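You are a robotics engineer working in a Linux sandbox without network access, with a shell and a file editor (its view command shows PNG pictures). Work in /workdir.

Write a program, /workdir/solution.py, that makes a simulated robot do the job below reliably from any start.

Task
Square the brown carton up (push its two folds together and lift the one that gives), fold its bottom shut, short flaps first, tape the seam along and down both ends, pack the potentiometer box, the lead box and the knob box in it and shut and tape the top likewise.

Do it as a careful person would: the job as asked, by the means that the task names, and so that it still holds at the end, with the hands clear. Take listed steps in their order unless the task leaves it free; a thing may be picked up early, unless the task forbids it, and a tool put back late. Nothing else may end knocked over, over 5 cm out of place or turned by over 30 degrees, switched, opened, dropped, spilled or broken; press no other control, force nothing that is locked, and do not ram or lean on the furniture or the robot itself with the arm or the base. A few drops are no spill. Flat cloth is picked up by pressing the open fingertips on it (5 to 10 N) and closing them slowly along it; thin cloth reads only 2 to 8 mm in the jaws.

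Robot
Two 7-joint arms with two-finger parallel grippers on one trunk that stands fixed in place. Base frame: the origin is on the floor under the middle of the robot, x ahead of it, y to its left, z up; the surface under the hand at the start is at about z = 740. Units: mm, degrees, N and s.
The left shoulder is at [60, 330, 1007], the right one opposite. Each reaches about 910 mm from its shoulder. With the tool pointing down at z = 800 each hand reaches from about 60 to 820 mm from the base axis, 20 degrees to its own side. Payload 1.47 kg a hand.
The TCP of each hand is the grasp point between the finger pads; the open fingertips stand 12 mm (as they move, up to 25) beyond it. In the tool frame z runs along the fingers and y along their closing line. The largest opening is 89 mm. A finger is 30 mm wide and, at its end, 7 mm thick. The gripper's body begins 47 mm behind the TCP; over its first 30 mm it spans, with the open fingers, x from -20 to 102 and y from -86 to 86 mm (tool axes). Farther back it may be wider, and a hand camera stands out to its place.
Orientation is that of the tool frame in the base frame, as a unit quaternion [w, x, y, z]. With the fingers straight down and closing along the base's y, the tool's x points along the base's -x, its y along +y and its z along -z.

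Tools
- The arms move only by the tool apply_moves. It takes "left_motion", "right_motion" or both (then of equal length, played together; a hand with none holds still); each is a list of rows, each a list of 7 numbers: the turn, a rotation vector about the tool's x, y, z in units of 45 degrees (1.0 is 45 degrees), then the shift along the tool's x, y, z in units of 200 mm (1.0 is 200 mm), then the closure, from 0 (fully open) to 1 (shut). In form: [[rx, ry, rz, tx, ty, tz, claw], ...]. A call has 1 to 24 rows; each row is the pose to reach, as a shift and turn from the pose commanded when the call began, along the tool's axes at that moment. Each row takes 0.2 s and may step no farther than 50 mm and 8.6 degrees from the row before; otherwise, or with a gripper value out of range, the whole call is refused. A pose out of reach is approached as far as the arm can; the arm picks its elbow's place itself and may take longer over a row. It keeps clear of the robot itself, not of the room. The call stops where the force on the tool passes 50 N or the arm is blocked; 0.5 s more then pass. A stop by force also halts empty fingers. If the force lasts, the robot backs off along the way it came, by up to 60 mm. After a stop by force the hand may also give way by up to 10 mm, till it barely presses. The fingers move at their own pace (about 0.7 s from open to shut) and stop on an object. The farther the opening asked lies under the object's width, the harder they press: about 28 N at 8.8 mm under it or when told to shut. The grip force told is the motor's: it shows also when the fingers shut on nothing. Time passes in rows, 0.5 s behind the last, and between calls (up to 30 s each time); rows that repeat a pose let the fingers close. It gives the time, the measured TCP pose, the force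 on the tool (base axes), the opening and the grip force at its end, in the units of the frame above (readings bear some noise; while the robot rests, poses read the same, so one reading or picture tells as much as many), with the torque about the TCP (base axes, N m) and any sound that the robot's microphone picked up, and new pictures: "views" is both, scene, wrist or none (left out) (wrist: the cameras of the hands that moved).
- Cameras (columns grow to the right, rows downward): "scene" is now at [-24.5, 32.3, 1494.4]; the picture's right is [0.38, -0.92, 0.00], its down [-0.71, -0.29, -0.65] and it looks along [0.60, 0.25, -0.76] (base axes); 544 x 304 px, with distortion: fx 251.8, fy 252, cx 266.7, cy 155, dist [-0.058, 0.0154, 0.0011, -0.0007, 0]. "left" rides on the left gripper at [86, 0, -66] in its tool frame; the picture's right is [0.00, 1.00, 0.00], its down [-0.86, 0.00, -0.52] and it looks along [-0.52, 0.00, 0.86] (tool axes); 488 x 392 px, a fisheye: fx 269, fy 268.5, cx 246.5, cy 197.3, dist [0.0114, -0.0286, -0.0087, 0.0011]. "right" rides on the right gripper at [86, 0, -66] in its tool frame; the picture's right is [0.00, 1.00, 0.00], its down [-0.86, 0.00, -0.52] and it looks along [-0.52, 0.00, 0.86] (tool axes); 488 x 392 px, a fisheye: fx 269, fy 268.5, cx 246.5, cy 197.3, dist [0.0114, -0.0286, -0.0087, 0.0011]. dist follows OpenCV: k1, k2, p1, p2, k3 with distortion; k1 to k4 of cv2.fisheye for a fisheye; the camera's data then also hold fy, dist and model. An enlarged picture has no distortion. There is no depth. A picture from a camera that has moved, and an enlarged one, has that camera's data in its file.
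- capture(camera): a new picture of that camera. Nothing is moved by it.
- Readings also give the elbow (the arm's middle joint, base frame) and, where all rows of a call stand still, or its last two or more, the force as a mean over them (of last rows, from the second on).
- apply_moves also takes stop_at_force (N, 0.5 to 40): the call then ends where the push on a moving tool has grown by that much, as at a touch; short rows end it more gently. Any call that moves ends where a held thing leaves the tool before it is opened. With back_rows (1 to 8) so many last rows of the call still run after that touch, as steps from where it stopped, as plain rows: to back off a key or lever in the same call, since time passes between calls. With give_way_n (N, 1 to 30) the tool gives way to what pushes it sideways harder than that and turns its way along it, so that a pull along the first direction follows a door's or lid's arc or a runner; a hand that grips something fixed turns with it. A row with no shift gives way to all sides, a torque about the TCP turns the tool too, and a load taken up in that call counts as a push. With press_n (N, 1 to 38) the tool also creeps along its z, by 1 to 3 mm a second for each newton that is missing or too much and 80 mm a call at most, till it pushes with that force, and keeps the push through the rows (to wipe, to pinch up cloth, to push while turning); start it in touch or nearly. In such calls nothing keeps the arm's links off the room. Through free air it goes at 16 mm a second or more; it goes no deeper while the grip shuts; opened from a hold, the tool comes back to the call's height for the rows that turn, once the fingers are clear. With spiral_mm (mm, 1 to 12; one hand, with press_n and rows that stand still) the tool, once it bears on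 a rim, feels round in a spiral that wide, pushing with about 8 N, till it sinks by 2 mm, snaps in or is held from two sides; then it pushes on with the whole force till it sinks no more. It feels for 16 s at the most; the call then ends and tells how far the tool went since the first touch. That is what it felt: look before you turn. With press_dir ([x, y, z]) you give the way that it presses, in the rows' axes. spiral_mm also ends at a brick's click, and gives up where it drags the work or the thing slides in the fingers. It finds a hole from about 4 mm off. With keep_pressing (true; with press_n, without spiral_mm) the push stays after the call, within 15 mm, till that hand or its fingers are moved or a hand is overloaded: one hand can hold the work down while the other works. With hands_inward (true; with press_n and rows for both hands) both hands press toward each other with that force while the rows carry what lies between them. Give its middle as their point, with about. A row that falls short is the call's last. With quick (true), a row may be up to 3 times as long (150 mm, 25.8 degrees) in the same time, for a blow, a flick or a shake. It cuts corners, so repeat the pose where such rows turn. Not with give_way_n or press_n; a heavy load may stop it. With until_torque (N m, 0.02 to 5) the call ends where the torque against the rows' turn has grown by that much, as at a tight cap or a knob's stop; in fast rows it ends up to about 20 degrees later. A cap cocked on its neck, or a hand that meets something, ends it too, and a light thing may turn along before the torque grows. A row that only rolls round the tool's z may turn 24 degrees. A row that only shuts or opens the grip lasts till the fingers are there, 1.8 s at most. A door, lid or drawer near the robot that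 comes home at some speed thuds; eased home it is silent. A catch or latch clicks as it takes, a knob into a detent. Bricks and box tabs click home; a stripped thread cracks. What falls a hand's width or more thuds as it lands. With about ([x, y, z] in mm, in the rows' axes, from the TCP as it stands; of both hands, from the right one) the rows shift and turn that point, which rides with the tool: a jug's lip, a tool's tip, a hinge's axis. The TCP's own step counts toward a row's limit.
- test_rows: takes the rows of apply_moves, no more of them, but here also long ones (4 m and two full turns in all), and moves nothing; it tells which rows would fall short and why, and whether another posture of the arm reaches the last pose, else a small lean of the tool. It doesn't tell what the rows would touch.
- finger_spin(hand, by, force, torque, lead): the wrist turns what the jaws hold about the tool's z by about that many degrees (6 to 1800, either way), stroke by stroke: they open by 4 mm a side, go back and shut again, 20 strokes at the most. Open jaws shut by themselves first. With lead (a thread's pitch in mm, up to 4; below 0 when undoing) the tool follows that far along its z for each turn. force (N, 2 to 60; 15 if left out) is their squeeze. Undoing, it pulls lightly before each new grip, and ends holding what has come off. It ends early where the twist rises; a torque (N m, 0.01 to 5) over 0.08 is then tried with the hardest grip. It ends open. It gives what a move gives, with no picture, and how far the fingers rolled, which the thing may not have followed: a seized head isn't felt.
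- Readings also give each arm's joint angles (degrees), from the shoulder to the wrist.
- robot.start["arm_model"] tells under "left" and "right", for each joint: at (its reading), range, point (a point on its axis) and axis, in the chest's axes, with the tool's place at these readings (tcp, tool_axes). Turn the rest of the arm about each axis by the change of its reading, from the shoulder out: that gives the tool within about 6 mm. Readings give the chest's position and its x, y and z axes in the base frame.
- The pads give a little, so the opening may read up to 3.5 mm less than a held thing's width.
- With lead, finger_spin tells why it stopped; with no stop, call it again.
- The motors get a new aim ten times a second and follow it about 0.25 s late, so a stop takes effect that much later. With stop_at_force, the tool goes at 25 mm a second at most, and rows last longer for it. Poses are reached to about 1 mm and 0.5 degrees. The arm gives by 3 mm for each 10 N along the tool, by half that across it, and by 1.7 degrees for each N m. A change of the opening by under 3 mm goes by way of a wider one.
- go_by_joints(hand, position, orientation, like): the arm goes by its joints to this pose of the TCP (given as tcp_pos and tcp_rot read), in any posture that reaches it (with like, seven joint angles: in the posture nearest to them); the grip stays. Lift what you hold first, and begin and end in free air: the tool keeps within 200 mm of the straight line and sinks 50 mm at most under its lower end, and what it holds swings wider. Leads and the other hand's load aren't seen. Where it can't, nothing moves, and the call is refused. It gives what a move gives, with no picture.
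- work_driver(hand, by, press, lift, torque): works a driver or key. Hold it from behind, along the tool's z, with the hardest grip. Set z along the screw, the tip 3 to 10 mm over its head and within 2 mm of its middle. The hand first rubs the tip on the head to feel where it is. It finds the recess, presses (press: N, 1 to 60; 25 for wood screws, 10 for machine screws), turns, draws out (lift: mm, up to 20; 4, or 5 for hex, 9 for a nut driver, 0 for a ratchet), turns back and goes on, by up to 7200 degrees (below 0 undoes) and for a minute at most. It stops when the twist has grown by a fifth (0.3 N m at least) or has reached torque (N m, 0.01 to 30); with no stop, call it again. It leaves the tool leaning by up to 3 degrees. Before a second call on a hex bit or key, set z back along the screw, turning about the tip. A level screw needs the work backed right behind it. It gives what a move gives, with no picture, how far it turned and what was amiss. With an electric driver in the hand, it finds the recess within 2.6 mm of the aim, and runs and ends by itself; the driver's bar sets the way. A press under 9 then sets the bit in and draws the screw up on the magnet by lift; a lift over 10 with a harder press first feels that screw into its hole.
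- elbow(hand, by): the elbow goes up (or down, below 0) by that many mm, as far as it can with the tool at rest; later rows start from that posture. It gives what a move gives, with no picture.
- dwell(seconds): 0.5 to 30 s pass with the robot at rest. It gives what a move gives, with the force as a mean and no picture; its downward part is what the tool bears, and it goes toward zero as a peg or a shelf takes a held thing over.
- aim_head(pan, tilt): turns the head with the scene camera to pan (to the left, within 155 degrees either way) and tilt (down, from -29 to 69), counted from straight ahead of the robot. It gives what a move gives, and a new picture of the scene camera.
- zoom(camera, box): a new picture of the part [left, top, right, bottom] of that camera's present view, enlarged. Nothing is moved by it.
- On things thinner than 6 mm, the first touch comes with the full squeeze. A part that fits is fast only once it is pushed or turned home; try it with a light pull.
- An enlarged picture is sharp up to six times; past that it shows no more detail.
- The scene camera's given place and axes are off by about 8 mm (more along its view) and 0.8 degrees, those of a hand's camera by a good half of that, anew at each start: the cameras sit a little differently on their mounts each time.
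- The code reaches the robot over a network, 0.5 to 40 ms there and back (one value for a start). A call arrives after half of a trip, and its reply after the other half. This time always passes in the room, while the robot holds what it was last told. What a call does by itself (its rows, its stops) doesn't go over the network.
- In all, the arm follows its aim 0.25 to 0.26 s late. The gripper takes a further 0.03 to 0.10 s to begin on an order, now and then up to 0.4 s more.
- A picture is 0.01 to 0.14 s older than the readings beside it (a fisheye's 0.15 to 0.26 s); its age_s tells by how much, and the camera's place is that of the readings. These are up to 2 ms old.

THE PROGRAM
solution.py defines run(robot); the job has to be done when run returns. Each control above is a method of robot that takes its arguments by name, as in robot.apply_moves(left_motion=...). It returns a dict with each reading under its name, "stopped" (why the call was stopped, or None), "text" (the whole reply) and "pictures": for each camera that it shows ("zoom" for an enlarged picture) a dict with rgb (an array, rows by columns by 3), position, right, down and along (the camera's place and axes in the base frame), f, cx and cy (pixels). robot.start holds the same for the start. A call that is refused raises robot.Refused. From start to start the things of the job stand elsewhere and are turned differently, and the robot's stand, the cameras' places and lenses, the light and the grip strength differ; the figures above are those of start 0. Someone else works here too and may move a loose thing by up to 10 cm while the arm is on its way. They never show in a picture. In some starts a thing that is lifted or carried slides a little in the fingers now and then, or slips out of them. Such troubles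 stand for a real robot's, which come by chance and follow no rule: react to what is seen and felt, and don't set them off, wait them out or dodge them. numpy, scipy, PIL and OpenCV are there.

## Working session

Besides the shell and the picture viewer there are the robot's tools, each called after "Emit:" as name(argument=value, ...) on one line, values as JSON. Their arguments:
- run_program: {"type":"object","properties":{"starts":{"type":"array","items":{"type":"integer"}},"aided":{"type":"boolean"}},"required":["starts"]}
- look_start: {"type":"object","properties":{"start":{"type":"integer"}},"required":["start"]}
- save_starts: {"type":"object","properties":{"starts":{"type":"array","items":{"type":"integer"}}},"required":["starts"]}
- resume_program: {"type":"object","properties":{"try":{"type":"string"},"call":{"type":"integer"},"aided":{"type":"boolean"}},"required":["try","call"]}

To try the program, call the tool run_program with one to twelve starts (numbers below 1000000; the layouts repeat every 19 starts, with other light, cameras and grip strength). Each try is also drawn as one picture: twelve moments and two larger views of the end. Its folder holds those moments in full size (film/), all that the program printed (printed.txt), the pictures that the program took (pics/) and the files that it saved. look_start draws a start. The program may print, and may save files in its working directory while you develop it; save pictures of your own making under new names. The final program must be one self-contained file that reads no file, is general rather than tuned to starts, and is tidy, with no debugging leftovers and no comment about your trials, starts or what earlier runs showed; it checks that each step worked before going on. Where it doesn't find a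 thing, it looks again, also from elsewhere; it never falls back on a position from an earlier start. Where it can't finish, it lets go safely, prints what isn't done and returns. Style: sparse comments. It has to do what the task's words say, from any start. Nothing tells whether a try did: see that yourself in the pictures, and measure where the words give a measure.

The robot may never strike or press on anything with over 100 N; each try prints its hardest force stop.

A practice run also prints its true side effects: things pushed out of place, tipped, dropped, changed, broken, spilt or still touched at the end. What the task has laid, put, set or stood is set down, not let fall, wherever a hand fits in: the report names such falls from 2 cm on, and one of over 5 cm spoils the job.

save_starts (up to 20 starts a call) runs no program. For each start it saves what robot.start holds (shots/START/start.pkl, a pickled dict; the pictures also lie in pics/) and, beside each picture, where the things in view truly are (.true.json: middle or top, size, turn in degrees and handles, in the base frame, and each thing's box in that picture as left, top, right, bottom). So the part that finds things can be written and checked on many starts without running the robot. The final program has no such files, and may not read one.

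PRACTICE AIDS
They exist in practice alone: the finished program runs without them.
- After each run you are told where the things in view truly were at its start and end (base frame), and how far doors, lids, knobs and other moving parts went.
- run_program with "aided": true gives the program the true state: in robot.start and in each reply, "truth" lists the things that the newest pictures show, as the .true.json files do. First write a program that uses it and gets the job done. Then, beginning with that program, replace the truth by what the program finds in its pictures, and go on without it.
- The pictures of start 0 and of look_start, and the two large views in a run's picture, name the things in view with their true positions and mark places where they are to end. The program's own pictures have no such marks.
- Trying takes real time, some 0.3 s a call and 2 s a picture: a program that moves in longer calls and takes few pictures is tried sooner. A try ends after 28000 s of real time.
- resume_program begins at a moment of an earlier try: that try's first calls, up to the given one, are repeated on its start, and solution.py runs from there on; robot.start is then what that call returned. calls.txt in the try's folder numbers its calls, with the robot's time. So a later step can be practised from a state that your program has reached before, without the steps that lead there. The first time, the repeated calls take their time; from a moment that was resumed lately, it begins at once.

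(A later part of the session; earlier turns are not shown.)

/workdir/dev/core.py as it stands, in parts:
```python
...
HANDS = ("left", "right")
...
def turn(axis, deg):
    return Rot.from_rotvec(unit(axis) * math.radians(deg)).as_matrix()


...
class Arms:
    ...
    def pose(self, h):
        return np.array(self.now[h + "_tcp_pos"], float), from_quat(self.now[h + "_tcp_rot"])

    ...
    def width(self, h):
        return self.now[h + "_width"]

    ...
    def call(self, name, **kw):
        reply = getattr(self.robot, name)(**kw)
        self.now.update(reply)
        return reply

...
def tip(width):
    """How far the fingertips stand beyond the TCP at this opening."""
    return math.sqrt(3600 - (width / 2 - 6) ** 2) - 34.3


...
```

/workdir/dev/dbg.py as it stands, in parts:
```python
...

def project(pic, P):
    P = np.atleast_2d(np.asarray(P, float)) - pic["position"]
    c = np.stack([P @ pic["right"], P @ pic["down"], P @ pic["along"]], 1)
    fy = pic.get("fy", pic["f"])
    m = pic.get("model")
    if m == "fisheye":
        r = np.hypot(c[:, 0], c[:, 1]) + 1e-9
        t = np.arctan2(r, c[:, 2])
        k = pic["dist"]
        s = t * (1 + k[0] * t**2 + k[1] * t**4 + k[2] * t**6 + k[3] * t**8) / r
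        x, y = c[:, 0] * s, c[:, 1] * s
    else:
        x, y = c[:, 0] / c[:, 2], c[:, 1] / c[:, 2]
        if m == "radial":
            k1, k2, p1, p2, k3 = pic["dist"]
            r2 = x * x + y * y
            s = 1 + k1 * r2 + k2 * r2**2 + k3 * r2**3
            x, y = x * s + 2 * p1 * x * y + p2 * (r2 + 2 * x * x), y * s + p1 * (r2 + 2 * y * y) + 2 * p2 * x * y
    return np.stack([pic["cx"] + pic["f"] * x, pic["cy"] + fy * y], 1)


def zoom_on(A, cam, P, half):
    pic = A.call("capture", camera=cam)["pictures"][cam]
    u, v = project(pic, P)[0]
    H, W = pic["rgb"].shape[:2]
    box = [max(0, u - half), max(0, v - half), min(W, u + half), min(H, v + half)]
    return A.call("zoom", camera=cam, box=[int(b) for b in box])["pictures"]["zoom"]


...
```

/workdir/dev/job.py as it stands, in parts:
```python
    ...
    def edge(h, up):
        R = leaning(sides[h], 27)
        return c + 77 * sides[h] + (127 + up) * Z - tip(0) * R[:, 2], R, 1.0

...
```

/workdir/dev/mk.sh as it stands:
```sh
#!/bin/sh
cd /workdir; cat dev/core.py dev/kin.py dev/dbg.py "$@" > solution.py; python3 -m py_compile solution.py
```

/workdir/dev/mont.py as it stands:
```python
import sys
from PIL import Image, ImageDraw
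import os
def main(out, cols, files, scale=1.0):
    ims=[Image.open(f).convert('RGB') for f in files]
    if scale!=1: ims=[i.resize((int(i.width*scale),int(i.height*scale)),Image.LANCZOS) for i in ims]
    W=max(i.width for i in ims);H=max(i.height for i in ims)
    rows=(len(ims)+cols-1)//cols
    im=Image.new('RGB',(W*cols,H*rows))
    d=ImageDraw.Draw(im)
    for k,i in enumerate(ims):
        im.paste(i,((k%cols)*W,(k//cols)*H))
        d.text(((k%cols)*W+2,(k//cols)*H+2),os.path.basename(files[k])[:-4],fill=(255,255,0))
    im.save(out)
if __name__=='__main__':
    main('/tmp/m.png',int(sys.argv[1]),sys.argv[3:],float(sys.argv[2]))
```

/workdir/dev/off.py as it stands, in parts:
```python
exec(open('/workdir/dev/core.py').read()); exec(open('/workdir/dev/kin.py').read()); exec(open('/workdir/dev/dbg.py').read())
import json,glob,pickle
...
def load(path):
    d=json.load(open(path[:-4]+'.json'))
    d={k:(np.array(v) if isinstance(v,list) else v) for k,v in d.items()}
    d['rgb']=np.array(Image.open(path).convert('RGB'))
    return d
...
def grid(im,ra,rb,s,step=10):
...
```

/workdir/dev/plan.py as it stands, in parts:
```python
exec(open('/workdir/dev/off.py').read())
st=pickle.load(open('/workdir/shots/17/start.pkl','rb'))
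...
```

```bash
cd /workdir; cat > dev/see.py <<'E'


def project(pic, points):
    c = (np.atleast_2d(points) - pic["position"]) @ np.array([pic["right"], pic["down"], pic["along"]]).T
    if pic.get("model") == "fisheye":
        r = np.hypot(c[:, 0], c[:, 1]) + 1e-9
        t = np.minimum(np.arctan2(r, c[:, 2]), 1.3)
        xy = c[:, :2] * (t * np.polyval([*pic["dist"][::-1], 1], t * t) / r)[:, None]
    else:
        xy = c[:, :2] / np.maximum(c[:, 2:], 1)
        if "dist" in pic:
            r2 = np.minimum((xy * xy).sum(1), 3)
            xy = xy * np.polyval([pic["dist"][1], pic["dist"][0], 1], r2)[:, None]
    return xy * [pic["f"], pic.get("fy", pic["f"])] + [pic["cx"], pic["cy"]]


def remount(pic, error):
    """The picture's camera, turned (degrees) and shifted (mm) in its own axes."""
    axes = np.array([pic["right"], pic["down"], pic["along"]]).T
    right, down, along = (axes @ Rot.from_rotvec(error[:3], degrees=True).as_matrix()).T
    return {**pic, "position": pic["position"] + axes @ error[3:], "right": right, "down": down, "along": along}


def sample(image, uv):
    uv = uv.astype(np.float32)
    return cv2.remap(image, uv[..., 0], uv[..., 1], cv2.INTER_LINEAR)


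def inside(pic, uv, margin=1):
    return ((uv > margin) & (uv < np.array(pic["rgb"].shape[1::-1]) - 1 - margin)).all(-1)


def lattice(xs, ys, z):
    return np.stack(np.meshgrid(xs, ys, [z], indexing="ij"), -1)[:, :, 0].astype(float)


def plan_view(pic, image, grid):
    return sample(image, project(pic, grid.reshape(-1, 3)).reshape(*grid.shape[:2], 2))


def chroma(rgb):
    r, g, b = np.moveaxis(np.log(cv2.GaussianBlur(rgb.astype(np.float32), (0, 0), 0.7) + 4), 2, 0)
    return np.dstack([r - g, g - b, np.maximum(np.maximum(r, g), b)])


def ramp(value, off, on):
    return np.clip((value - off) / (on - off), 0, 1)


def colour(pic, name):
    """How much each pixel is of that colour, judged against the table's."""
    a, b, light = np.moveaxis(pic["tint"], 2, 0)
    lit = ramp(light, -2.1, -1.6)
    if name == "dark":
        return ramp(light, -0.35, -1.15) * ramp(np.maximum(abs(a + 0.07), abs(b + 0.17)), 0.5, 0.3)
    if name == "blue":
        return ramp(a + b, -0.5, -0.9) * lit
    if name == "yellow":
        return ramp(b - 2 * a, 0.2, 0.5) * ramp(b, 0.3, 0.5) * lit
    if name == "red":
        return ramp(a - b, 0.25, 0.6) * lit
    if name == "orange":
        return ramp(a, 0.14, 0.24) * ramp(b, 0.2, 0.36) * ramp(b - 2 * a, 0.45, 0.25) * ramp(a - b, 0.4, 0.2) * lit
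    if name == "gun":
        return np.maximum(colour(pic, "red"), colour(pic, "orange"))
    return ramp(a, 0.025, 0.1) * ramp(a - b, 0.45, 0.25) * ramp(b - 2 * a, 0.35, 0.15) * lit


def outline(shapes):
    """Points round a union of convex shapes: their two corners, the share between these, the normal."""
    corners, first = np.vstack(shapes), np.cumsum([0] + [len(s) for s in shapes])
    rings = [k + cv2.convexHull(s.astype(np.float32), returnPoints=False)[:, 0] for k, s in zip(first, shapes)]
    i, j = np.concatenate(rings), np.concatenate([np.roll(r, -1) for r in rings])
    d = corners[j] - corners[i]
    length = np.linalg.norm(d, axis=1) + 1e-9
    normal = d[:, ::-1] * [1, -1] / length[:, None]
    count = np.clip(length / 4, 1, 150).astype(int)
    e = np.repeat(np.arange(len(i)), count)
    t = np.concatenate([(np.arange(n) + 0.5) / n for n in count])[:, None]
    beyond = (corners[i[e]] + t * d[e] + normal[e]) @ normal.T > (corners[i] * normal).sum(1)
    ends = np.cumsum([0] + [len(r) for r in rings])
    free = np.all([beyond[:, a:b].any(1) for a, b in zip(ends, ends[1:])], 0)
    return i[e][free], j[e][free], t[free], normal[e][free]


def fit(masks, draw, start, spread, reaches):
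    """Varies start till the shapes that draw gives for each mask lie on its edges; also tells the share that does."""
    start, spread = np.array(start, float), np.array(spread, float)
    x = start.copy()
    for reach in reaches:
        drawn = [draw(x + d) for d in np.vstack([0 * spread, np.diag(spread) / 100])]
        half = max(4, int(reach * 0.6))
        s = np.arange(-2 * reach - half, 2 * reach + half + 1) / 2
        slopes, misses, steps = [], [], []
        for k, mask in enumerate(masks):
            i, j, t, n = outline(drawn[0][k])
            points = [(1 - t) * c[i] + t * c[j] for c in (np.vstack(d[k]) for d in drawn)]
            seen = inside({"rgb": mask}, points[0], 4)
            if not seen.any():
                continue
            profile = sample(mask, np.clip(points[0][:, None] + n[:, None] * s[:, None], 0, np.array(mask.shape[::-1]) - 1))
            kernel = np.r_[np.ones(half), 0, -np.ones(half)] / half
            step = np.lib.stride_tricks.sliding_window_view(profile, len(kernel), 1) @ kernel
            best = (step * (1 - 0.3 * (s[half:-half] / reach) ** 2)).argmax(1)
            slopes.append(np.stack([((p - points[0]) * n).sum(1) * 100 for p in points[1:]], 1)[seen])
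            misses.append(s[half:-half][best][seen])
            steps.append(step[np.arange(len(best)), best][seen])
        if not slopes:
            return x, 0.0
        J, miss, strength = np.vstack(slopes), np.concatenate(misses), ramp(np.concatenate(steps), 0.2, 0.6)
        change = np.zeros(len(x))
        for _ in range(5):
            w = 0.2 * strength / (1 + ((miss - J @ change) / (0.25 * reach)) ** 2) ** 2
            change = np.linalg.solve(J.T * w @ J + np.eye(len(x)), J.T * w @ miss - (x - start) / spread)
        x += change * spread
    return x, float(np.mean(strength * (abs(miss - J @ change) < 2)))


def block(x, y, z):
    return np.array([[a, b, c] for a in x for b in y for c in z], float)


def drum(x, y, radius, z):
    t = np.radians(np.arange(0, 360, 12))
    return np.array([[x + radius * math.cos(a), y + radius * math.sin(a), c] for a in t for c in z])


def finger_tips(p, R, width):
    return [block((-15, 15), (s * width / 2, s * (width / 2 + 7)), (tip(width) - 24, tip(width))) @ R.T + p for s in (1, -1)]


def lying(solids, pose):
    return [s @ turn(Z, pose[2]).T + [pose[0], pose[1], TABLE] for s in solids]


def fit_lying(pic, mask, solids, guess, reaches=(16, 12, 8, 5, 3, 3)):
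    return fit([mask], lambda pose: [[project(pic, s) for s in lying(solids, pose)]], guess, (60, 60, 30), reaches)


TABLE = 740.0
BOX = [block((-57.5, 57.5), (-26, 26), (0, 40))]
GUN = [drum(35.5, 9, 55, (4, 54)), block((-153, -26), (-28, -6), (15, 43))]
FLAT = [block((-49, 49), (-185, 185), (0, 10)), block((-127, 127), (-180, 180), (0, 11))]
E
cat > dev/off.py.new <<'E'
E
rm dev/off.py.new
python3 - <<'E'
s=open('/workdir/dev/dbg.py').read()
a=s.index('def project');b=s.index('def zoom_on')
open('/workdir/dev/dbg.py','w').write(s[:a]+s[b:])
s=open('/workdir/dev/off.py').read().replace("exec(open('/workdir/dev/dbg.py').read())","exec(open('/workdir/dev/see.py').read()); exec(open('/workdir/dev/dbg.py').read())")
s+='''
def overlay(pic,solids,im=None,col=(0,255,0)):
    im=(pic['rgb'] if im is None else im).copy()
    sh=[project(pic,s) for s in solids]; i,j,t,n=outline(sh); c=np.vstack(sh)
    for p in (1-t)*c[i]+t*c[j]:
        if inside(pic,p): im[int(round(p[1])),int(round(p[0]))]=col
    return im
def grey(m): return np.dstack([(m*255).astype(np.uint8)]*3)
def sheet(ims,cols,scale=1):
    H=max(i.shape[0] for i in ims);W=max(i.shape[1] for i in ims);rows=-(-len(ims)//cols)
    o=np.zeros((rows*H,cols*W,3),np.uint8)
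    for k,i in enumerate(ims): o[k//cols*H:k//cols*H+i.shape[0],k%cols*W:k%cols*W+i.shape[1]]=i
    Image.fromarray(o).resize((int(o.shape[1]*scale),int(o.shape[0]*scale)),Image.LANCZOS).save('/tmp/m.png')
'''
open('/workdir/dev/off.py','w').write(s)
E
sed -i 's#dev/kin.py dev/dbg.py#dev/kin.py dev/see.py dev/dbg.py#' dev/mk.sh
cat > /tmp/a.py <<'E'
exec(open('/workdir/dev/off.py').read())
ims=[]
for i in (0,7):
    D=pickle.load(open(f'runs/038_start{i}/data.pkl','rb'))
    full=D['scene']['pic']
    g=lattice(np.arange(400,690,10),np.r_[-500:-240:10,240:500:10],740)
    tb=np.median(plan_view(full,chroma(full['rgb']),g).reshape(-1,3),0); print(tb)
    for d in D.values(): d['pic']['tint']=chroma(d['pic']['rgb'])-tb
    keys=[k for k in D if k.startswith('cal')]
    masks=[colour(D[k]['pic'],'dark') for k in keys]
    hand=lambda k:k[4:]
    sol=[finger_tips(*D[k]['pose'][hand(k)],D[k]['width'][hand(k)]) for k in keys]
    draw=lambda e:[[project(remount(D[k]['pic'],e),s) for s in ss] for k,ss in zip(keys,sol)]
    e,sup=fit(masks,draw,np.zeros(6),[.8,.8,.8,8,8,12],(50,40,30,20,12,8,5,3,3)); print(e.round(2),sup)
    if i==7: ims+=[overlay(remount(D[k]['pic'],e),s,overlay(D[k]['pic'],s,col=(255,0,0))) for k,s in zip(keys,sol)][:3]
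    T={}
    for d in D.values(): T.update(d['truth'])
    c=T['brown carton'];u=turn(Z,c['yaw'])@X
    tr={'flat':np.r_[(np.array(c['centre'])+74.75*u)[:2],c['yaw']+90]}
    for n in ('red tape gun','lead box','knob box','potentiometer box'): tr[n]=np.r_[T[n]['centre'][:2],T[n]['yaw']]
    for n,k,col,so in (('flat','carton','brown',FLAT),('red tape gun','gun','gun',GUN),('lead box','boxes','red',BOX),('knob box','boxes','yellow',BOX),('potentiometer box','boxes','blue',BOX)):
        p=remount(D[k]['pic'],e);m=colour(p,col)
        x,s=fit_lying(p,m,so,tr[n]+[4,4,3]);x0,_=fit_lying(D[k]['pic'],m,so,tr[n])
        print(n,(x-tr[n]).round(1),round(s,2),'raw',(x0-tr[n]).round(1))
        if i==0 and n[0] in 'frk': ims.append(overlay(p,lying(so,x),grey(m*0.6)))
sheet(ims,3)
E
python3 /tmp/a.py
```

```text
[0.07490431 0.21466827 5.048712  ]
[-0.93  0.27  0.55 -0.51 -8.78 -3.26] 0.6091894680587111
flat [ 0.6 -0.6  0.5] 0.66 raw [6.1 1.2 0.4]
red tape gun [-0.7  2.4  1.5] 0.53 raw [11.   2.2 -0.1]
lead box [-1.8 -0.4 -1. ] 1.0 raw [-0.4  2.5 -0.7]
knob box [-2.5 -1.  -1.9] 0.93 raw [ 2.6  5.7 -1.2]
potentiometer box [-0.7 -0.5  0.9] 0.85 raw [2.4 2.8 2.2]
[0.0569752 0.1878745 4.9640026]
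[ -0.63  -1.1    0.41  -0.02 -10.37  -0.66] 0.6211528142097725
flat [2.4 2.2 0.8] 0.79 raw [  2.2 -15.2   0.7]
red tape gun [ 3.4  1.9 -0.1] 0.53 raw [  6.6 -20.1  -0.4]
lead box [-0.1 -0.2 -0.5] 1.0 raw [ -3.  -19.2   0.2]
knob box [ 0.5 -1.4  0.1] 0.81 raw [ -1.5 -22.5   0.5]
potentiometer box [-1.6  1.2 -0.4] 0.82 raw [ -4.7 -21.1  -0.8]
```

View /tmp/m.png

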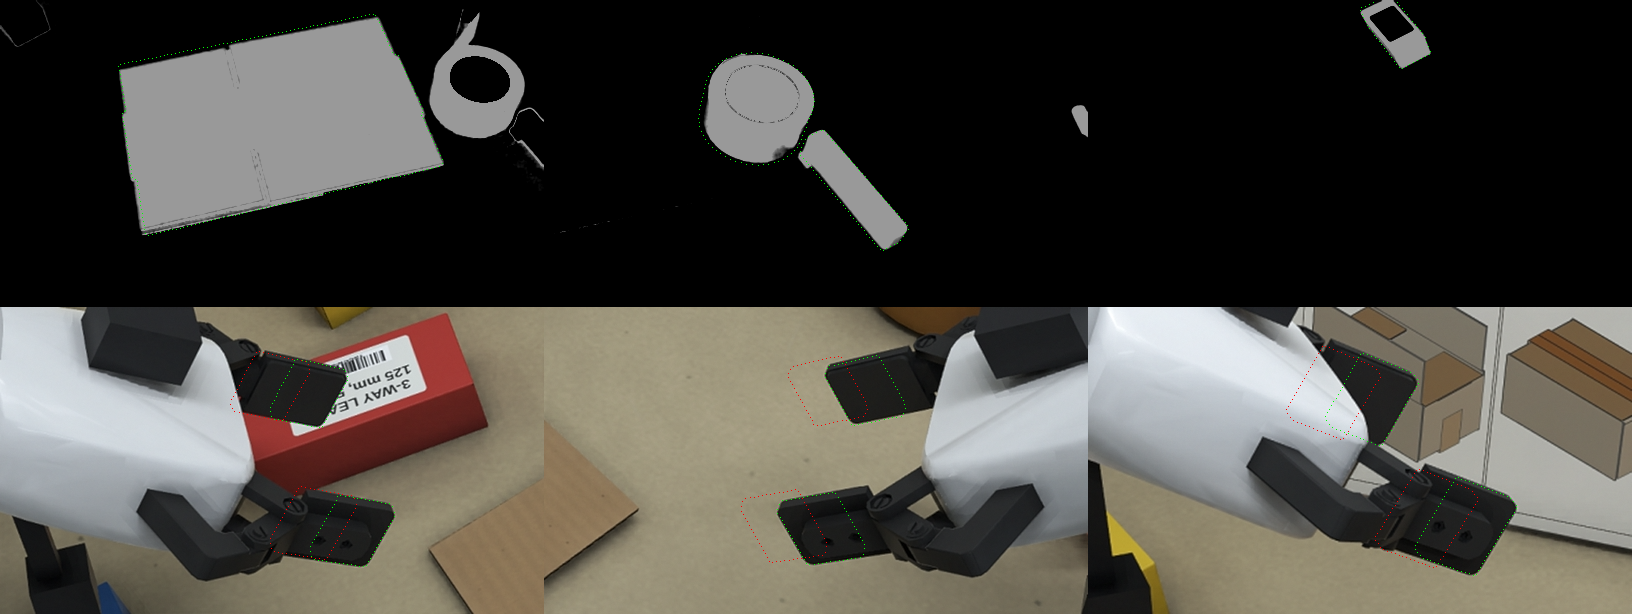

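```bash
cd /workdir
tail -4 runs/036_start17/printed.txt | cut -c1-300; grep -h -B1 -A1 snap runs/035_start17/printed.txt runs/033_start17/printed.txt| cut -c1-260; sed -n '/^def run/,$p' runs/036_start17/solution.py; ls runs/035_start17/pics runs/033_start17/pics | grep png | tr '\n' ' '; python3 dev/mont.py 3 1 runs/037_start17/film/11*.png $(ls runs/035_start17/pics/*zoom.png | tail -1) $(ls runs/033_start17/pics/*zoom.png | tail -1)
```

```text
cut [-132.     0.2  -26.8   58. ] f [-9.5  5.2] T 0.78 FL [4.2 0.5 7.9] []
away [-162.8   -1.9  -24.7   57.2] f [-0.3 -0.6] T 0.24 FL [2.7 0.5 8.6] []
 Bbf=90 bw=90 fbf=89 ftf=2 lbf=90 ltf=1 lw=90 rbf=90 rtf=-0 rw=90 carton [472.0, 108.0, 866.0] yaw -175.0 tilt 90 z [816.0, 917.0]
gun in tool: centre [ 39.  -16.8  52.7] handle [-20.1  -0.5 -20.2] angle 39.1 tilt 52
down [-127.8    0.4   19.2   40.6] FR [ 0.   0.5 -4.1] T [-0.04, 0.31, 0.01] FL [-0.9 -0.2 12. ] w 22.0 []
down [-120.4    3.7   -2.    41.5] FR [-3.9  0.5 -4.2] T [-0.03, 0.89, -0.01] FL [-0.6 -0.1 12.8] w 22.0 ['heard: snap, rip']
down [-118.6    4.1  -22.    41.9] FR [-4.7  0.9 -4.3] T [-0.04, 1.09, -0.06] FL [ 1.2 -0.7 11.4] w 22.0 []
--
cut 50 t=240.2 | l p=[467.8, 90.6, 944.7] e=[1.1, 1.8, 2.8]/0.4 F=[2.6, -0.6, 5.0] w=60.1 | r p=[242.5, 14.0, 1030.1] e=[-0.5, 0.2, -0.1]/0.3 F=[-3.6, -0.2, -3.1] w=22.0
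   T [-0.05, 0.46, -0.03] ['heard: snap']
cut 56 t=241.9 | l p=[468.1, 91.2, 944.5] e=[1.4, 2.4, 2.6]/0.5 F=[2.1, 1.0, 3.5] w=60.7 | r p=[258.7, 14.8, 1040.3] e=[-0.5, 0.7, 0.3]/0.3 F=[-2.8, 0.0, -2.4] w=22.0
def run(robot):
    A = Arms(robot)
    K = {h: Chain(robot.start, h) for h in HANDS}
    A.claw = {"left": 0, "right": 1.0}
    c, u = np.array([468, 22, 866]), turn(Z, 1) @ X
    v = np.cross(Z, u)
    def at(s, z, phi):
        return gun_hand(c + s * u + z * Z, gun_axes(-u, phi))
    def where():
        p, R = A.pose("right")
        G = R @ GRIP[1].T
        r = p - G @ GRIP[0] - c + G[:, 1] * 4.5 * (A.now["right_wrist_torque"] @ G[:, 2])
        return np.round([r @ u, r @ v, r[2], math.degrees(math.atan2(-G[2, 0], G[:, 0] @ u))], 1)
    def push():
        f = A.force("right") + 3.9 * Z
        return np.array([f @ u, f[2]])
    def tell(tag, r):
        print(tag, where(), "f", push().round(1), "T", A.now["right_wrist_torque"][1], "FL", A.force("left"), [e[:50] for e in extra(r) if "stops so" not in e])
    def go(tag, *w, **kw):
        r = A.move(right=[at(*x) for x in w], **kw); tell(tag, r); return r
    tell("start", {"text": ""})
    phi = 40
    off = 0
    for s, z, a in ((-112, 59, 0), (-116, 58.5, 25), (-119, 56.5, 45), (-121, 54, 60), (-121, 51, 80), (-120.5, 47, 90), (-120, 40, 90), (-120, 30, 90), (-120, 20, 90), (-120, 10, 90), (-120, 0, 90), (-120, -10, 90), (-120, -20, 90)):
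        n = np.array([-math.sin(math.radians(a)), math.cos(math.radians(a))])
        w = (s - off * n[0], z - off * n[1], phi)
        go("%s %.1f" % ((s, z), off), w, w, w, stop_at_force=20)
        off += np.clip((5 - np.linalg.norm(push())) * 0.4, -2, 2)
    A.call("capture", camera="scene")
    for phi in (43, 46, 49, 52, 55):
        w = (w[0] - 0.7, w[1], phi)
        if "snap" in go("cut", w, w, w, stop_at_force=15)["text"]:
            break
    w = (w[0] - 40, w[1], phi)
    go("away", w, w, w, stop_at_force=20)
    A.move(right=[(A.pos("right") + 120 * Z - 100 * Y,), GUN_WAY[-1]], left=[(A.pos("left") + 120 * Z + 100 * Y,)], push=True, mm=30, deg=6)
    zoom_on(A, "scene", c - 60 * u + 20 * Z, 50); snap(A); gun_in_hand(A)
190_scene.png 191_right.png 196_scene.png 200_scene.png 201_zoom.png 202_scene.png 199_scene.png 200_zoom.png 201_scene.png 
```

View /tmp/m.png

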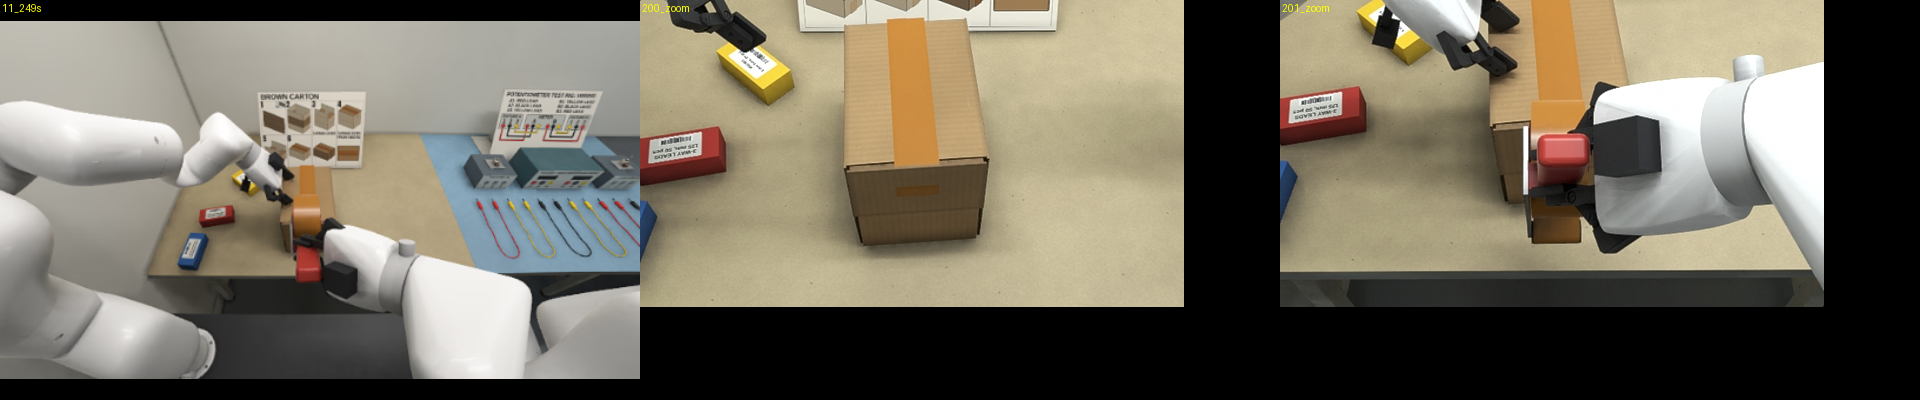

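```bash
cd /workdir; for r in 023 026; do sed -n '/^def run/,$p' runs/${r}_start17/solution.py | cut -c1-220; done; mkdir -p dev/old; cp dev/*.py dev/old/
cat > dev/eyes.py <<'E'


class Eyes:
    def __init__(self, arms):
        self.arms = arms
        self.error = {camera: np.zeros(6) for camera in ("scene", *HANDS)}
        self.table, self.whole = {}, {}

    def prepare(self, camera, pic):
        tint = chroma(pic["rgb"])
        if camera not in self.table:
            ys = {"scene": np.r_[-480:-240:10, 240:480:10], "left": np.r_[230:520:10], "right": np.r_[-480:-230:10]}
            patch = plan_view(pic, tint, lattice(np.r_[420:690:10], ys[camera], TABLE))
            self.table[camera] = np.median(patch.reshape(-1, 3), 0)
        return {**remount(pic, self.error[camera]), "tint": tint - self.table[camera]}

    def look(self, camera="scene"):
        self.whole[camera] = self.prepare(camera, self.arms.call("capture", camera=camera)["pictures"][camera])
        return self.whole[camera]

    def close_up(self, solids, margin, camera="scene"):
        """An enlarged picture that holds the solids, with about margin (mm) round them."""
        whole = self.whole[camera] if camera == "scene" else self.look(camera)
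        points = np.vstack(solids)
        uv = project(whole, np.vstack([points + margin * d for d in (X, Y, -X, -Y)]))
        size = np.array(whole["rgb"].shape[1::-1])
        half = size * np.clip((np.ptp(uv, axis=0) / size).max(), 0.17, 0.98) / 2
        middle = np.clip((uv.min(0) + uv.max(0)) / 2, half, size - half)
        box = [int(v) for v in np.r_[middle - half, middle + half]]
        return self.prepare(camera, self.arms.call("zoom", camera=camera, box=box)["pictures"]["zoom"])

    def tips(self, h):
        return finger_tips(*self.arms.pose(h), self.arms.width(h))

    def calibrate(self, camera, views):
        """Finds how the camera sits on its mount from (picture, fingertips) pairs."""
        masks = [colour(pic, "dark") for pic, _ in views]
        start, spread = np.zeros(6), np.array([0.8, 0.8, 0.8, 8, 8, 12]) * (1 if camera == "scene" else 0.55)
        if camera == "scene":
            shift = np.median([best_shift(mask, [project(pic, s) for s in tips], 70) / pic["f"]
                               for mask, (pic, tips) in zip(masks, views)], 0)
            start[:2] = np.degrees([shift[1], -shift[0]])
        error, share = fit(masks, lambda e: [[project(remount(pic, e), s) for s in tips] for pic, tips in views],
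                           np.zeros(6), spread, (20, 14, 10, 6, 4, 3, 3), start)
        if share > 0.35:
            self.error[camera] = self.error[camera] + error
        return share > 0.35

    def spot(self, pic, name):
        """The rough place and turn of a thing that lies somewhere on the table."""
        hue, solids, size = THINGS[name]
        grid = lattice(np.r_[170:960:4], np.r_[-620:680:4], TABLE + solids[0][:, 2].max() * 0.6)
        seed = colour(pic, "orange") if name == "tape gun" else colour(pic, hue) * (1 - colour(pic, "orange"))
        blobs = cv2.morphologyEx((plan_view(pic, seed, grid) > 0.5).astype(np.uint8), cv2.MORPH_OPEN, np.ones((2, 2)))
        hulls = [cv2.convexHull(c) for c in cv2.findContours(blobs, cv2.RETR_EXTERNAL, cv2.CHAIN_APPROX_SIMPLE)[0]]
        mask, best = colour(pic, hue), (None, 0.0)
        for hull in hulls:
            area = cv2.contourArea(hull) * 16 / size
            if not 0.4 < area < 2.2:
                continue
            (column, row), _, _ = cv2.minAreaRect(hull)
            middle = grid[0, 0, :2] + 4 * np.array([row, column])
            for yaw in range(-180, 180, 30) if name == "tape gun" else range(-80, 100, 20):
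                guess = np.r_[middle - (turn(Z, yaw) @ solids[0].mean(0))[:2], yaw]
                pose, share = fit_lying(pic, mask, solids, guess, (7, 5, 3, 2))
                share *= 0.3 if name == "lead box" and colour_near(pic, "orange", np.r_[pose[:2], TABLE + 40], 45) > 0.15 else 1
                if share > best[1]:
                    best = pose, share
        return best[0] if best[1] > 0.4 else None

    def refine(self, name, pose, camera="scene"):
        hue, solids, _ = THINGS[name]
        pic = self.close_up(lying(solids, pose), 25, camera)
        pose, share = fit_lying(pic, colour(pic, hue), solids, pose)
        return pose if share > 0.4 else None


def colour_near(pic, hue, point, radius):
    ring = point + drum(0, 0, radius, (0,))
    return float(sample(colour(pic, hue), project(pic, ring)[None]).mean())


def best_shift(mask, shapes, reach):
    """The shift in pixels that lays the shapes' outline best on the mask's edge."""
    i, j, t, n = outline(shapes)
    corners = np.vstack(shapes)
    points = ((1 - t) * corners[i] + t * corners[j])[::2]
    shifts = lattice(np.r_[-reach:reach:3], np.r_[-reach:reach:3], 0)[..., :2].reshape(-1, 1, 2)
    score = sum(side * sample(mask, points - 4 * side * n[::2] + shifts).mean(1) for side in (1, -1))
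    return shifts[score.argmax(), 0]


class Room:
    """How far each place on the table is from anything but the carton."""

    def __init__(self, pic):
        self.grid = lattice(np.r_[100:1000:4], np.r_[-640:640:4], TABLE)
        a, b, light = np.moveaxis(plan_view(pic, pic["tint"], self.grid), 2, 0)
        free = ((a > -0.06) & (a < 0.22) & (b > -0.085) & (b < 0.26) & (light > -1.3)).astype(np.uint8)
        free = cv2.morphologyEx(free, cv2.MORPH_CLOSE, np.ones((3, 3)))
        self.gap = 4 * (cv2.distanceTransform(free, cv2.DIST_L2, 5) - cv2.distanceTransform(1 - free, cv2.DIST_L2, 5))

    def crowding(self, points, poses, margin):
        """For each pose (x, y, yaw), how deep the points come within margin of other things."""
        c, s = np.cos(np.radians(poses[:, 2:])), np.sin(np.radians(poses[:, 2:]))
        x = poses[:, :1] + c * points[:, 0] - s * points[:, 1] - self.grid[0, 0, 0]
        y = poses[:, 1:2] + s * points[:, 0] + c * points[:, 1] - self.grid[0, 0, 1]
        return np.maximum(margin - sample(self.gap, np.dstack([y, x]) / 4).min(1), 0)

    def work_place(self):
        needs = np.vstack([patch(-135, 135, -140, 140), patch(135, 195, -50, 50)])
        poses = lattice(np.r_[440:620:5], np.r_[-120:140:5], 0).reshape(-1, 3)
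        cost = self.crowding(needs, poses, 5) * 4 + self.crowding(patch(-60, 60, -140, 140), poses, 55) * 0.7
        return poses[(cost + np.hypot(poses[:, 0] - 520, (poses[:, 1] - 10) / 3)).argmin(), :2]

    def squaring_pose(self, now, place):
        """Where to slide the flat carton so that the fingers fit in beside both of its folds."""
        card = patch(-127, 127, -183, 183)
        fingers = np.vstack([patch(-42, 42, 190, 226), patch(-42, 42, -226, -190)])
        slides = lattice(np.r_[-120:121:10], np.r_[-80:81:8], 0).reshape(-1, 3)
        poses = np.vstack([now + slides - [0, 0, now[2] * share] for share in (0, 0.25, 0.5, 0.75, 1)] + [now])
        swept = np.max([self.crowding(card, now + (poses - now) * t, 0) for t in (0.25, 0.5, 0.75)], 0)
        cost = (6 * self.crowding(fingers, poses, 8) + 2 * self.crowding(card, poses, 6) + 3 * swept
                + 0.3 * self.crowding(fingers, poses, 35) + np.maximum(abs(poses[:, 2]) - 10, 0) * 2
                + np.maximum(abs(poses[:, 0] - place[0] + 25) - 55, 0) + np.linalg.norm(poses - now, axis=1) * 0.08)
        return poses[cost.argmin()] if cost.min() < cost[-1] - 12 else now


def patch(x0, x1, y0, y1):
    return lattice(np.linspace(x0, x1, 2 + int(x1 - x0) // 16), np.linspace(y0, y1, 2 + int(y1 - y0) // 16), 0).reshape(-1, 3)
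E
python3 - <<'E'
s=open('/workdir/dev/see.py').read()
s=s.replace('''def fit(masks, draw, start, spread, reaches):
    """Varies start till the shapes that draw gives for each mask lie on its edges; also tells the share that does."""
    start, spread = np.array(start, float), np.array(spread, float)
    x = start.copy()''','''def fit(masks, draw, expected, spread, reaches, start=None):
    """The values at which the shapes that draw gives for each mask lie on its edges, and the share that does."""
    expected, spread = np.array(expected, float), np.array(spread, float)
    x = np.array(expected if start is None else start, float)''').replace("(x - start) / spread","(x - expected) / spread").replace("ramp(a + b, -0.5, -0.9)","ramp(a + b, -0.7, -1.0)")
s+='''THINGS = {"flat carton": ("brown", FLAT, 92000), "tape gun": ("gun", GUN, 12000), "potentiometer box": ("blue", BOX, 9000),
          "lead box": ("red", BOX, 9000), "knob box": ("yellow", BOX, 9000)}
'''
open('/workdir/dev/see.py','w').write(s)
s=open('/workdir/dev/off.py').read().replace("exec(open('/workdir/dev/dbg.py').read())","exec(open('/workdir/dev/eyes.py').read()); exec(open('/workdir/dev/dbg.py').read())")
open('/workdir/dev/off.py','w').write(s)
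E
cat > /tmp/a.py <<'E'
exec(open('/workdir/dev/off.py').read())
import time
ims=[]
for i in range(10):
    E=Eyes(None);p=E.prepare('scene',load(f'runs/039_start{i}/pics/004_scene.png'))
    t=time.time();P={n:E.spot(p,n) for n in THINGS};t=time.time()-t
    R=Room(p);w=R.work_place();s=R.squaring_pose(P['flat carton'],w)
    print(i,*[None if v is None else v.round().astype(int) for v in P.values()],'work',w,'slide',(s-P['flat carton']).round(),round(t,1))
    im=plan_view(p,p['rgb'],R.grid).copy(); im[R.gap<0]//=2
    def poly(pose,pts,col):
        q=(np.array(pts,float)@turn(Z,pose[2])[:2,:2].T+pose[:2]-R.grid[0,0,:2])/4
        cv2.polylines(im,[q[:,::-1].round().astype(np.int32)],True,col)
    poly(s,[(-127,-185),(127,-185),(127,185),(-127,185)],(0,255,0));poly(s,[(-42,-226),(42,-226),(42,226),(-42,226)],(0,255,255));poly(np.r_[w,0],[(-114,-79),(114,-79),(114,79),(-114,79)],(255,0,255))
    ims.append(im[::-1,::-1])
sheet(ims,4,1.2)
E
python3 /tmp/a.py
```

```text
def run(robot):
    A = Arms(robot)
    K = {h: Chain(robot.start, h) for h in HANDS}
    A.claw["right"] = closure(60)
    A.move(right=[(A.pos("right") + 30 * Z,), (A.pos("right") + 120 * Z - 100 * Y,)], push=True)
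    snap(A); T = true_carton(A)
    c = (np.array(T["brown carton"]["centre"]) + T["brown carton back wall"]["centre"]) / 2
    n = turn(Z, T["brown carton"]["yaw"] + 90) @ Y
    w = np.cross(n, Z)
    d = unit(w - Z)
    end = np.array([470, 40, 740 + 125.5])
    path = [(c + 40 * Z, np.eye(3))]
    for t in np.linspace(0, 1, 12)[1:]:
        path.append(((c + (end - c) * t) * [1, 1, 0] + (740 + 146 + 15 - 25 * (1 - t) ** 3) * Z, turn(n, 90 * t)))
    path += [(end + 6 * Z, turn(n, 90)), (end + 2 * Z, turn(n, 90)), (end, turn(n, 90))]
    carry(A, K, c, n, 113, d, path)
    true_carton(A)
def run(robot):
    A = Arms(robot)
    K = {h: Chain(robot.start, h) for h in HANDS}
    A.claw = {h: closure(60) for h in HANDS}
    c = np.array([471., 38, 866])
    n = turn(Z, 2) @ Y
    end = np.array([480, 20, 866.])
    yaw_carry(A, K, c, n, 113.7, end, -47)
    yaw_carry(A, K, end, turn(Z, 45) @ Y, 78.7, end, -45)
    T = true_carton(A)
    c = (np.array(T["brown carton"]["centre"]) + T["brown carton back wall"]["centre"]) / 2
    for n, half, z, r, angles in ((X, 112, 47, 50, (30, 60, 90, 110, 125, 135)), (Y, 77, 51, 42, (30, 60, 80, 90))):
        sides = {"left": n, "right": -n}
        def style(h, a):
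            if n is Y:
                return 24, 0
            return (np.interp(a, [0, 90], [-15, 10]), 0) if h == "left" else (22, 50)
        def touch(a, off=0, up=0):
            return {h: flap_touch(c + half * m + (z + up) * Z, m, a, r + 10 * max(0, 1 - a / 60), *style(h, a), off=off) for h, m in sides.items()}
        def go(*ws, **kw):
            return A.move(**{h: [w[h] for w in ws] for h in HANDS}, **kw)
        A.sync()
        go(touch(0, 25, 50)); print(A.joints("left"), A.joints("right")); A.sync(); go(touch(0, 15)); A.sync()
        last = 0
        for a in angles:
            rr = go(*[touch(b) for b in np.linspace(last, a, 5)], touch(a), touch(a), push=True); show(A, "flap %d" % a, rr); snap(A); print(extra(rr))
            last = a
        go(touch(a, 0, 40), touch(a, 0, 130), push=True); snap(A, "REST"); A.call("dwell", seconds=10); snap(A, "10s")
    true_carton(A)
0 [541  31  14] [ 533 -247   29] [526 347 -10] [ 496  503 -100] None work [520.  15.] slide [-90.  16. -14.] 0.4
1 [540 -20 -10] [ 573 -388   11] [497 269 -66] [727 203 -19] [706 361  84] work [520.  10.] slide [ 10. -32.   3.] 0.3
2 [481  84   4] [ 494 -265   10] [374 340 -73] [583 311   1] None work [520.  10.] slide [-10. -40.  -2.] 0.3
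3 [413 -47   0] [ 443 -376   12] [278 204  79] [467 244  46] [633 276  67] work [495. -10.] slide [0. 0. 0.] 0.3
4 [425  76  -5] [ 517 -177   -1] [365 448  33] [504 398  46] [629 472  67] work [520.  70.] slide [20. 16.  4.] 0.3
5 [537 -35 -19] [ 485 -406   11] None [ 577 -416   -2] [572 243 -45] work [520. -10.] slide [-20. -32.  10.] 0.3
6 [508 -54  13] [ 475 -386   17] [477 412  81] [468 221 -95] None work [520. -30.] slide [ 10. -24.  -6.] 0.3
7 [435   9  37] [ 579 -422    1] None [496 272 -57] [623 279 -48] work [470.  10.] slide [  0. -16. -28.] 0.2
8 [423 -31  18] [ 520 -359   -9] None [545 296  86] None work [520.  10.] slide [20. -8. -9.] 0.3
9 [616 -77   2] [ 610 -352   22] [517 202  83] [624 333 -74] [749 245  49] work [530. -60.] slide [-90. -24.   0.] 0.2
```

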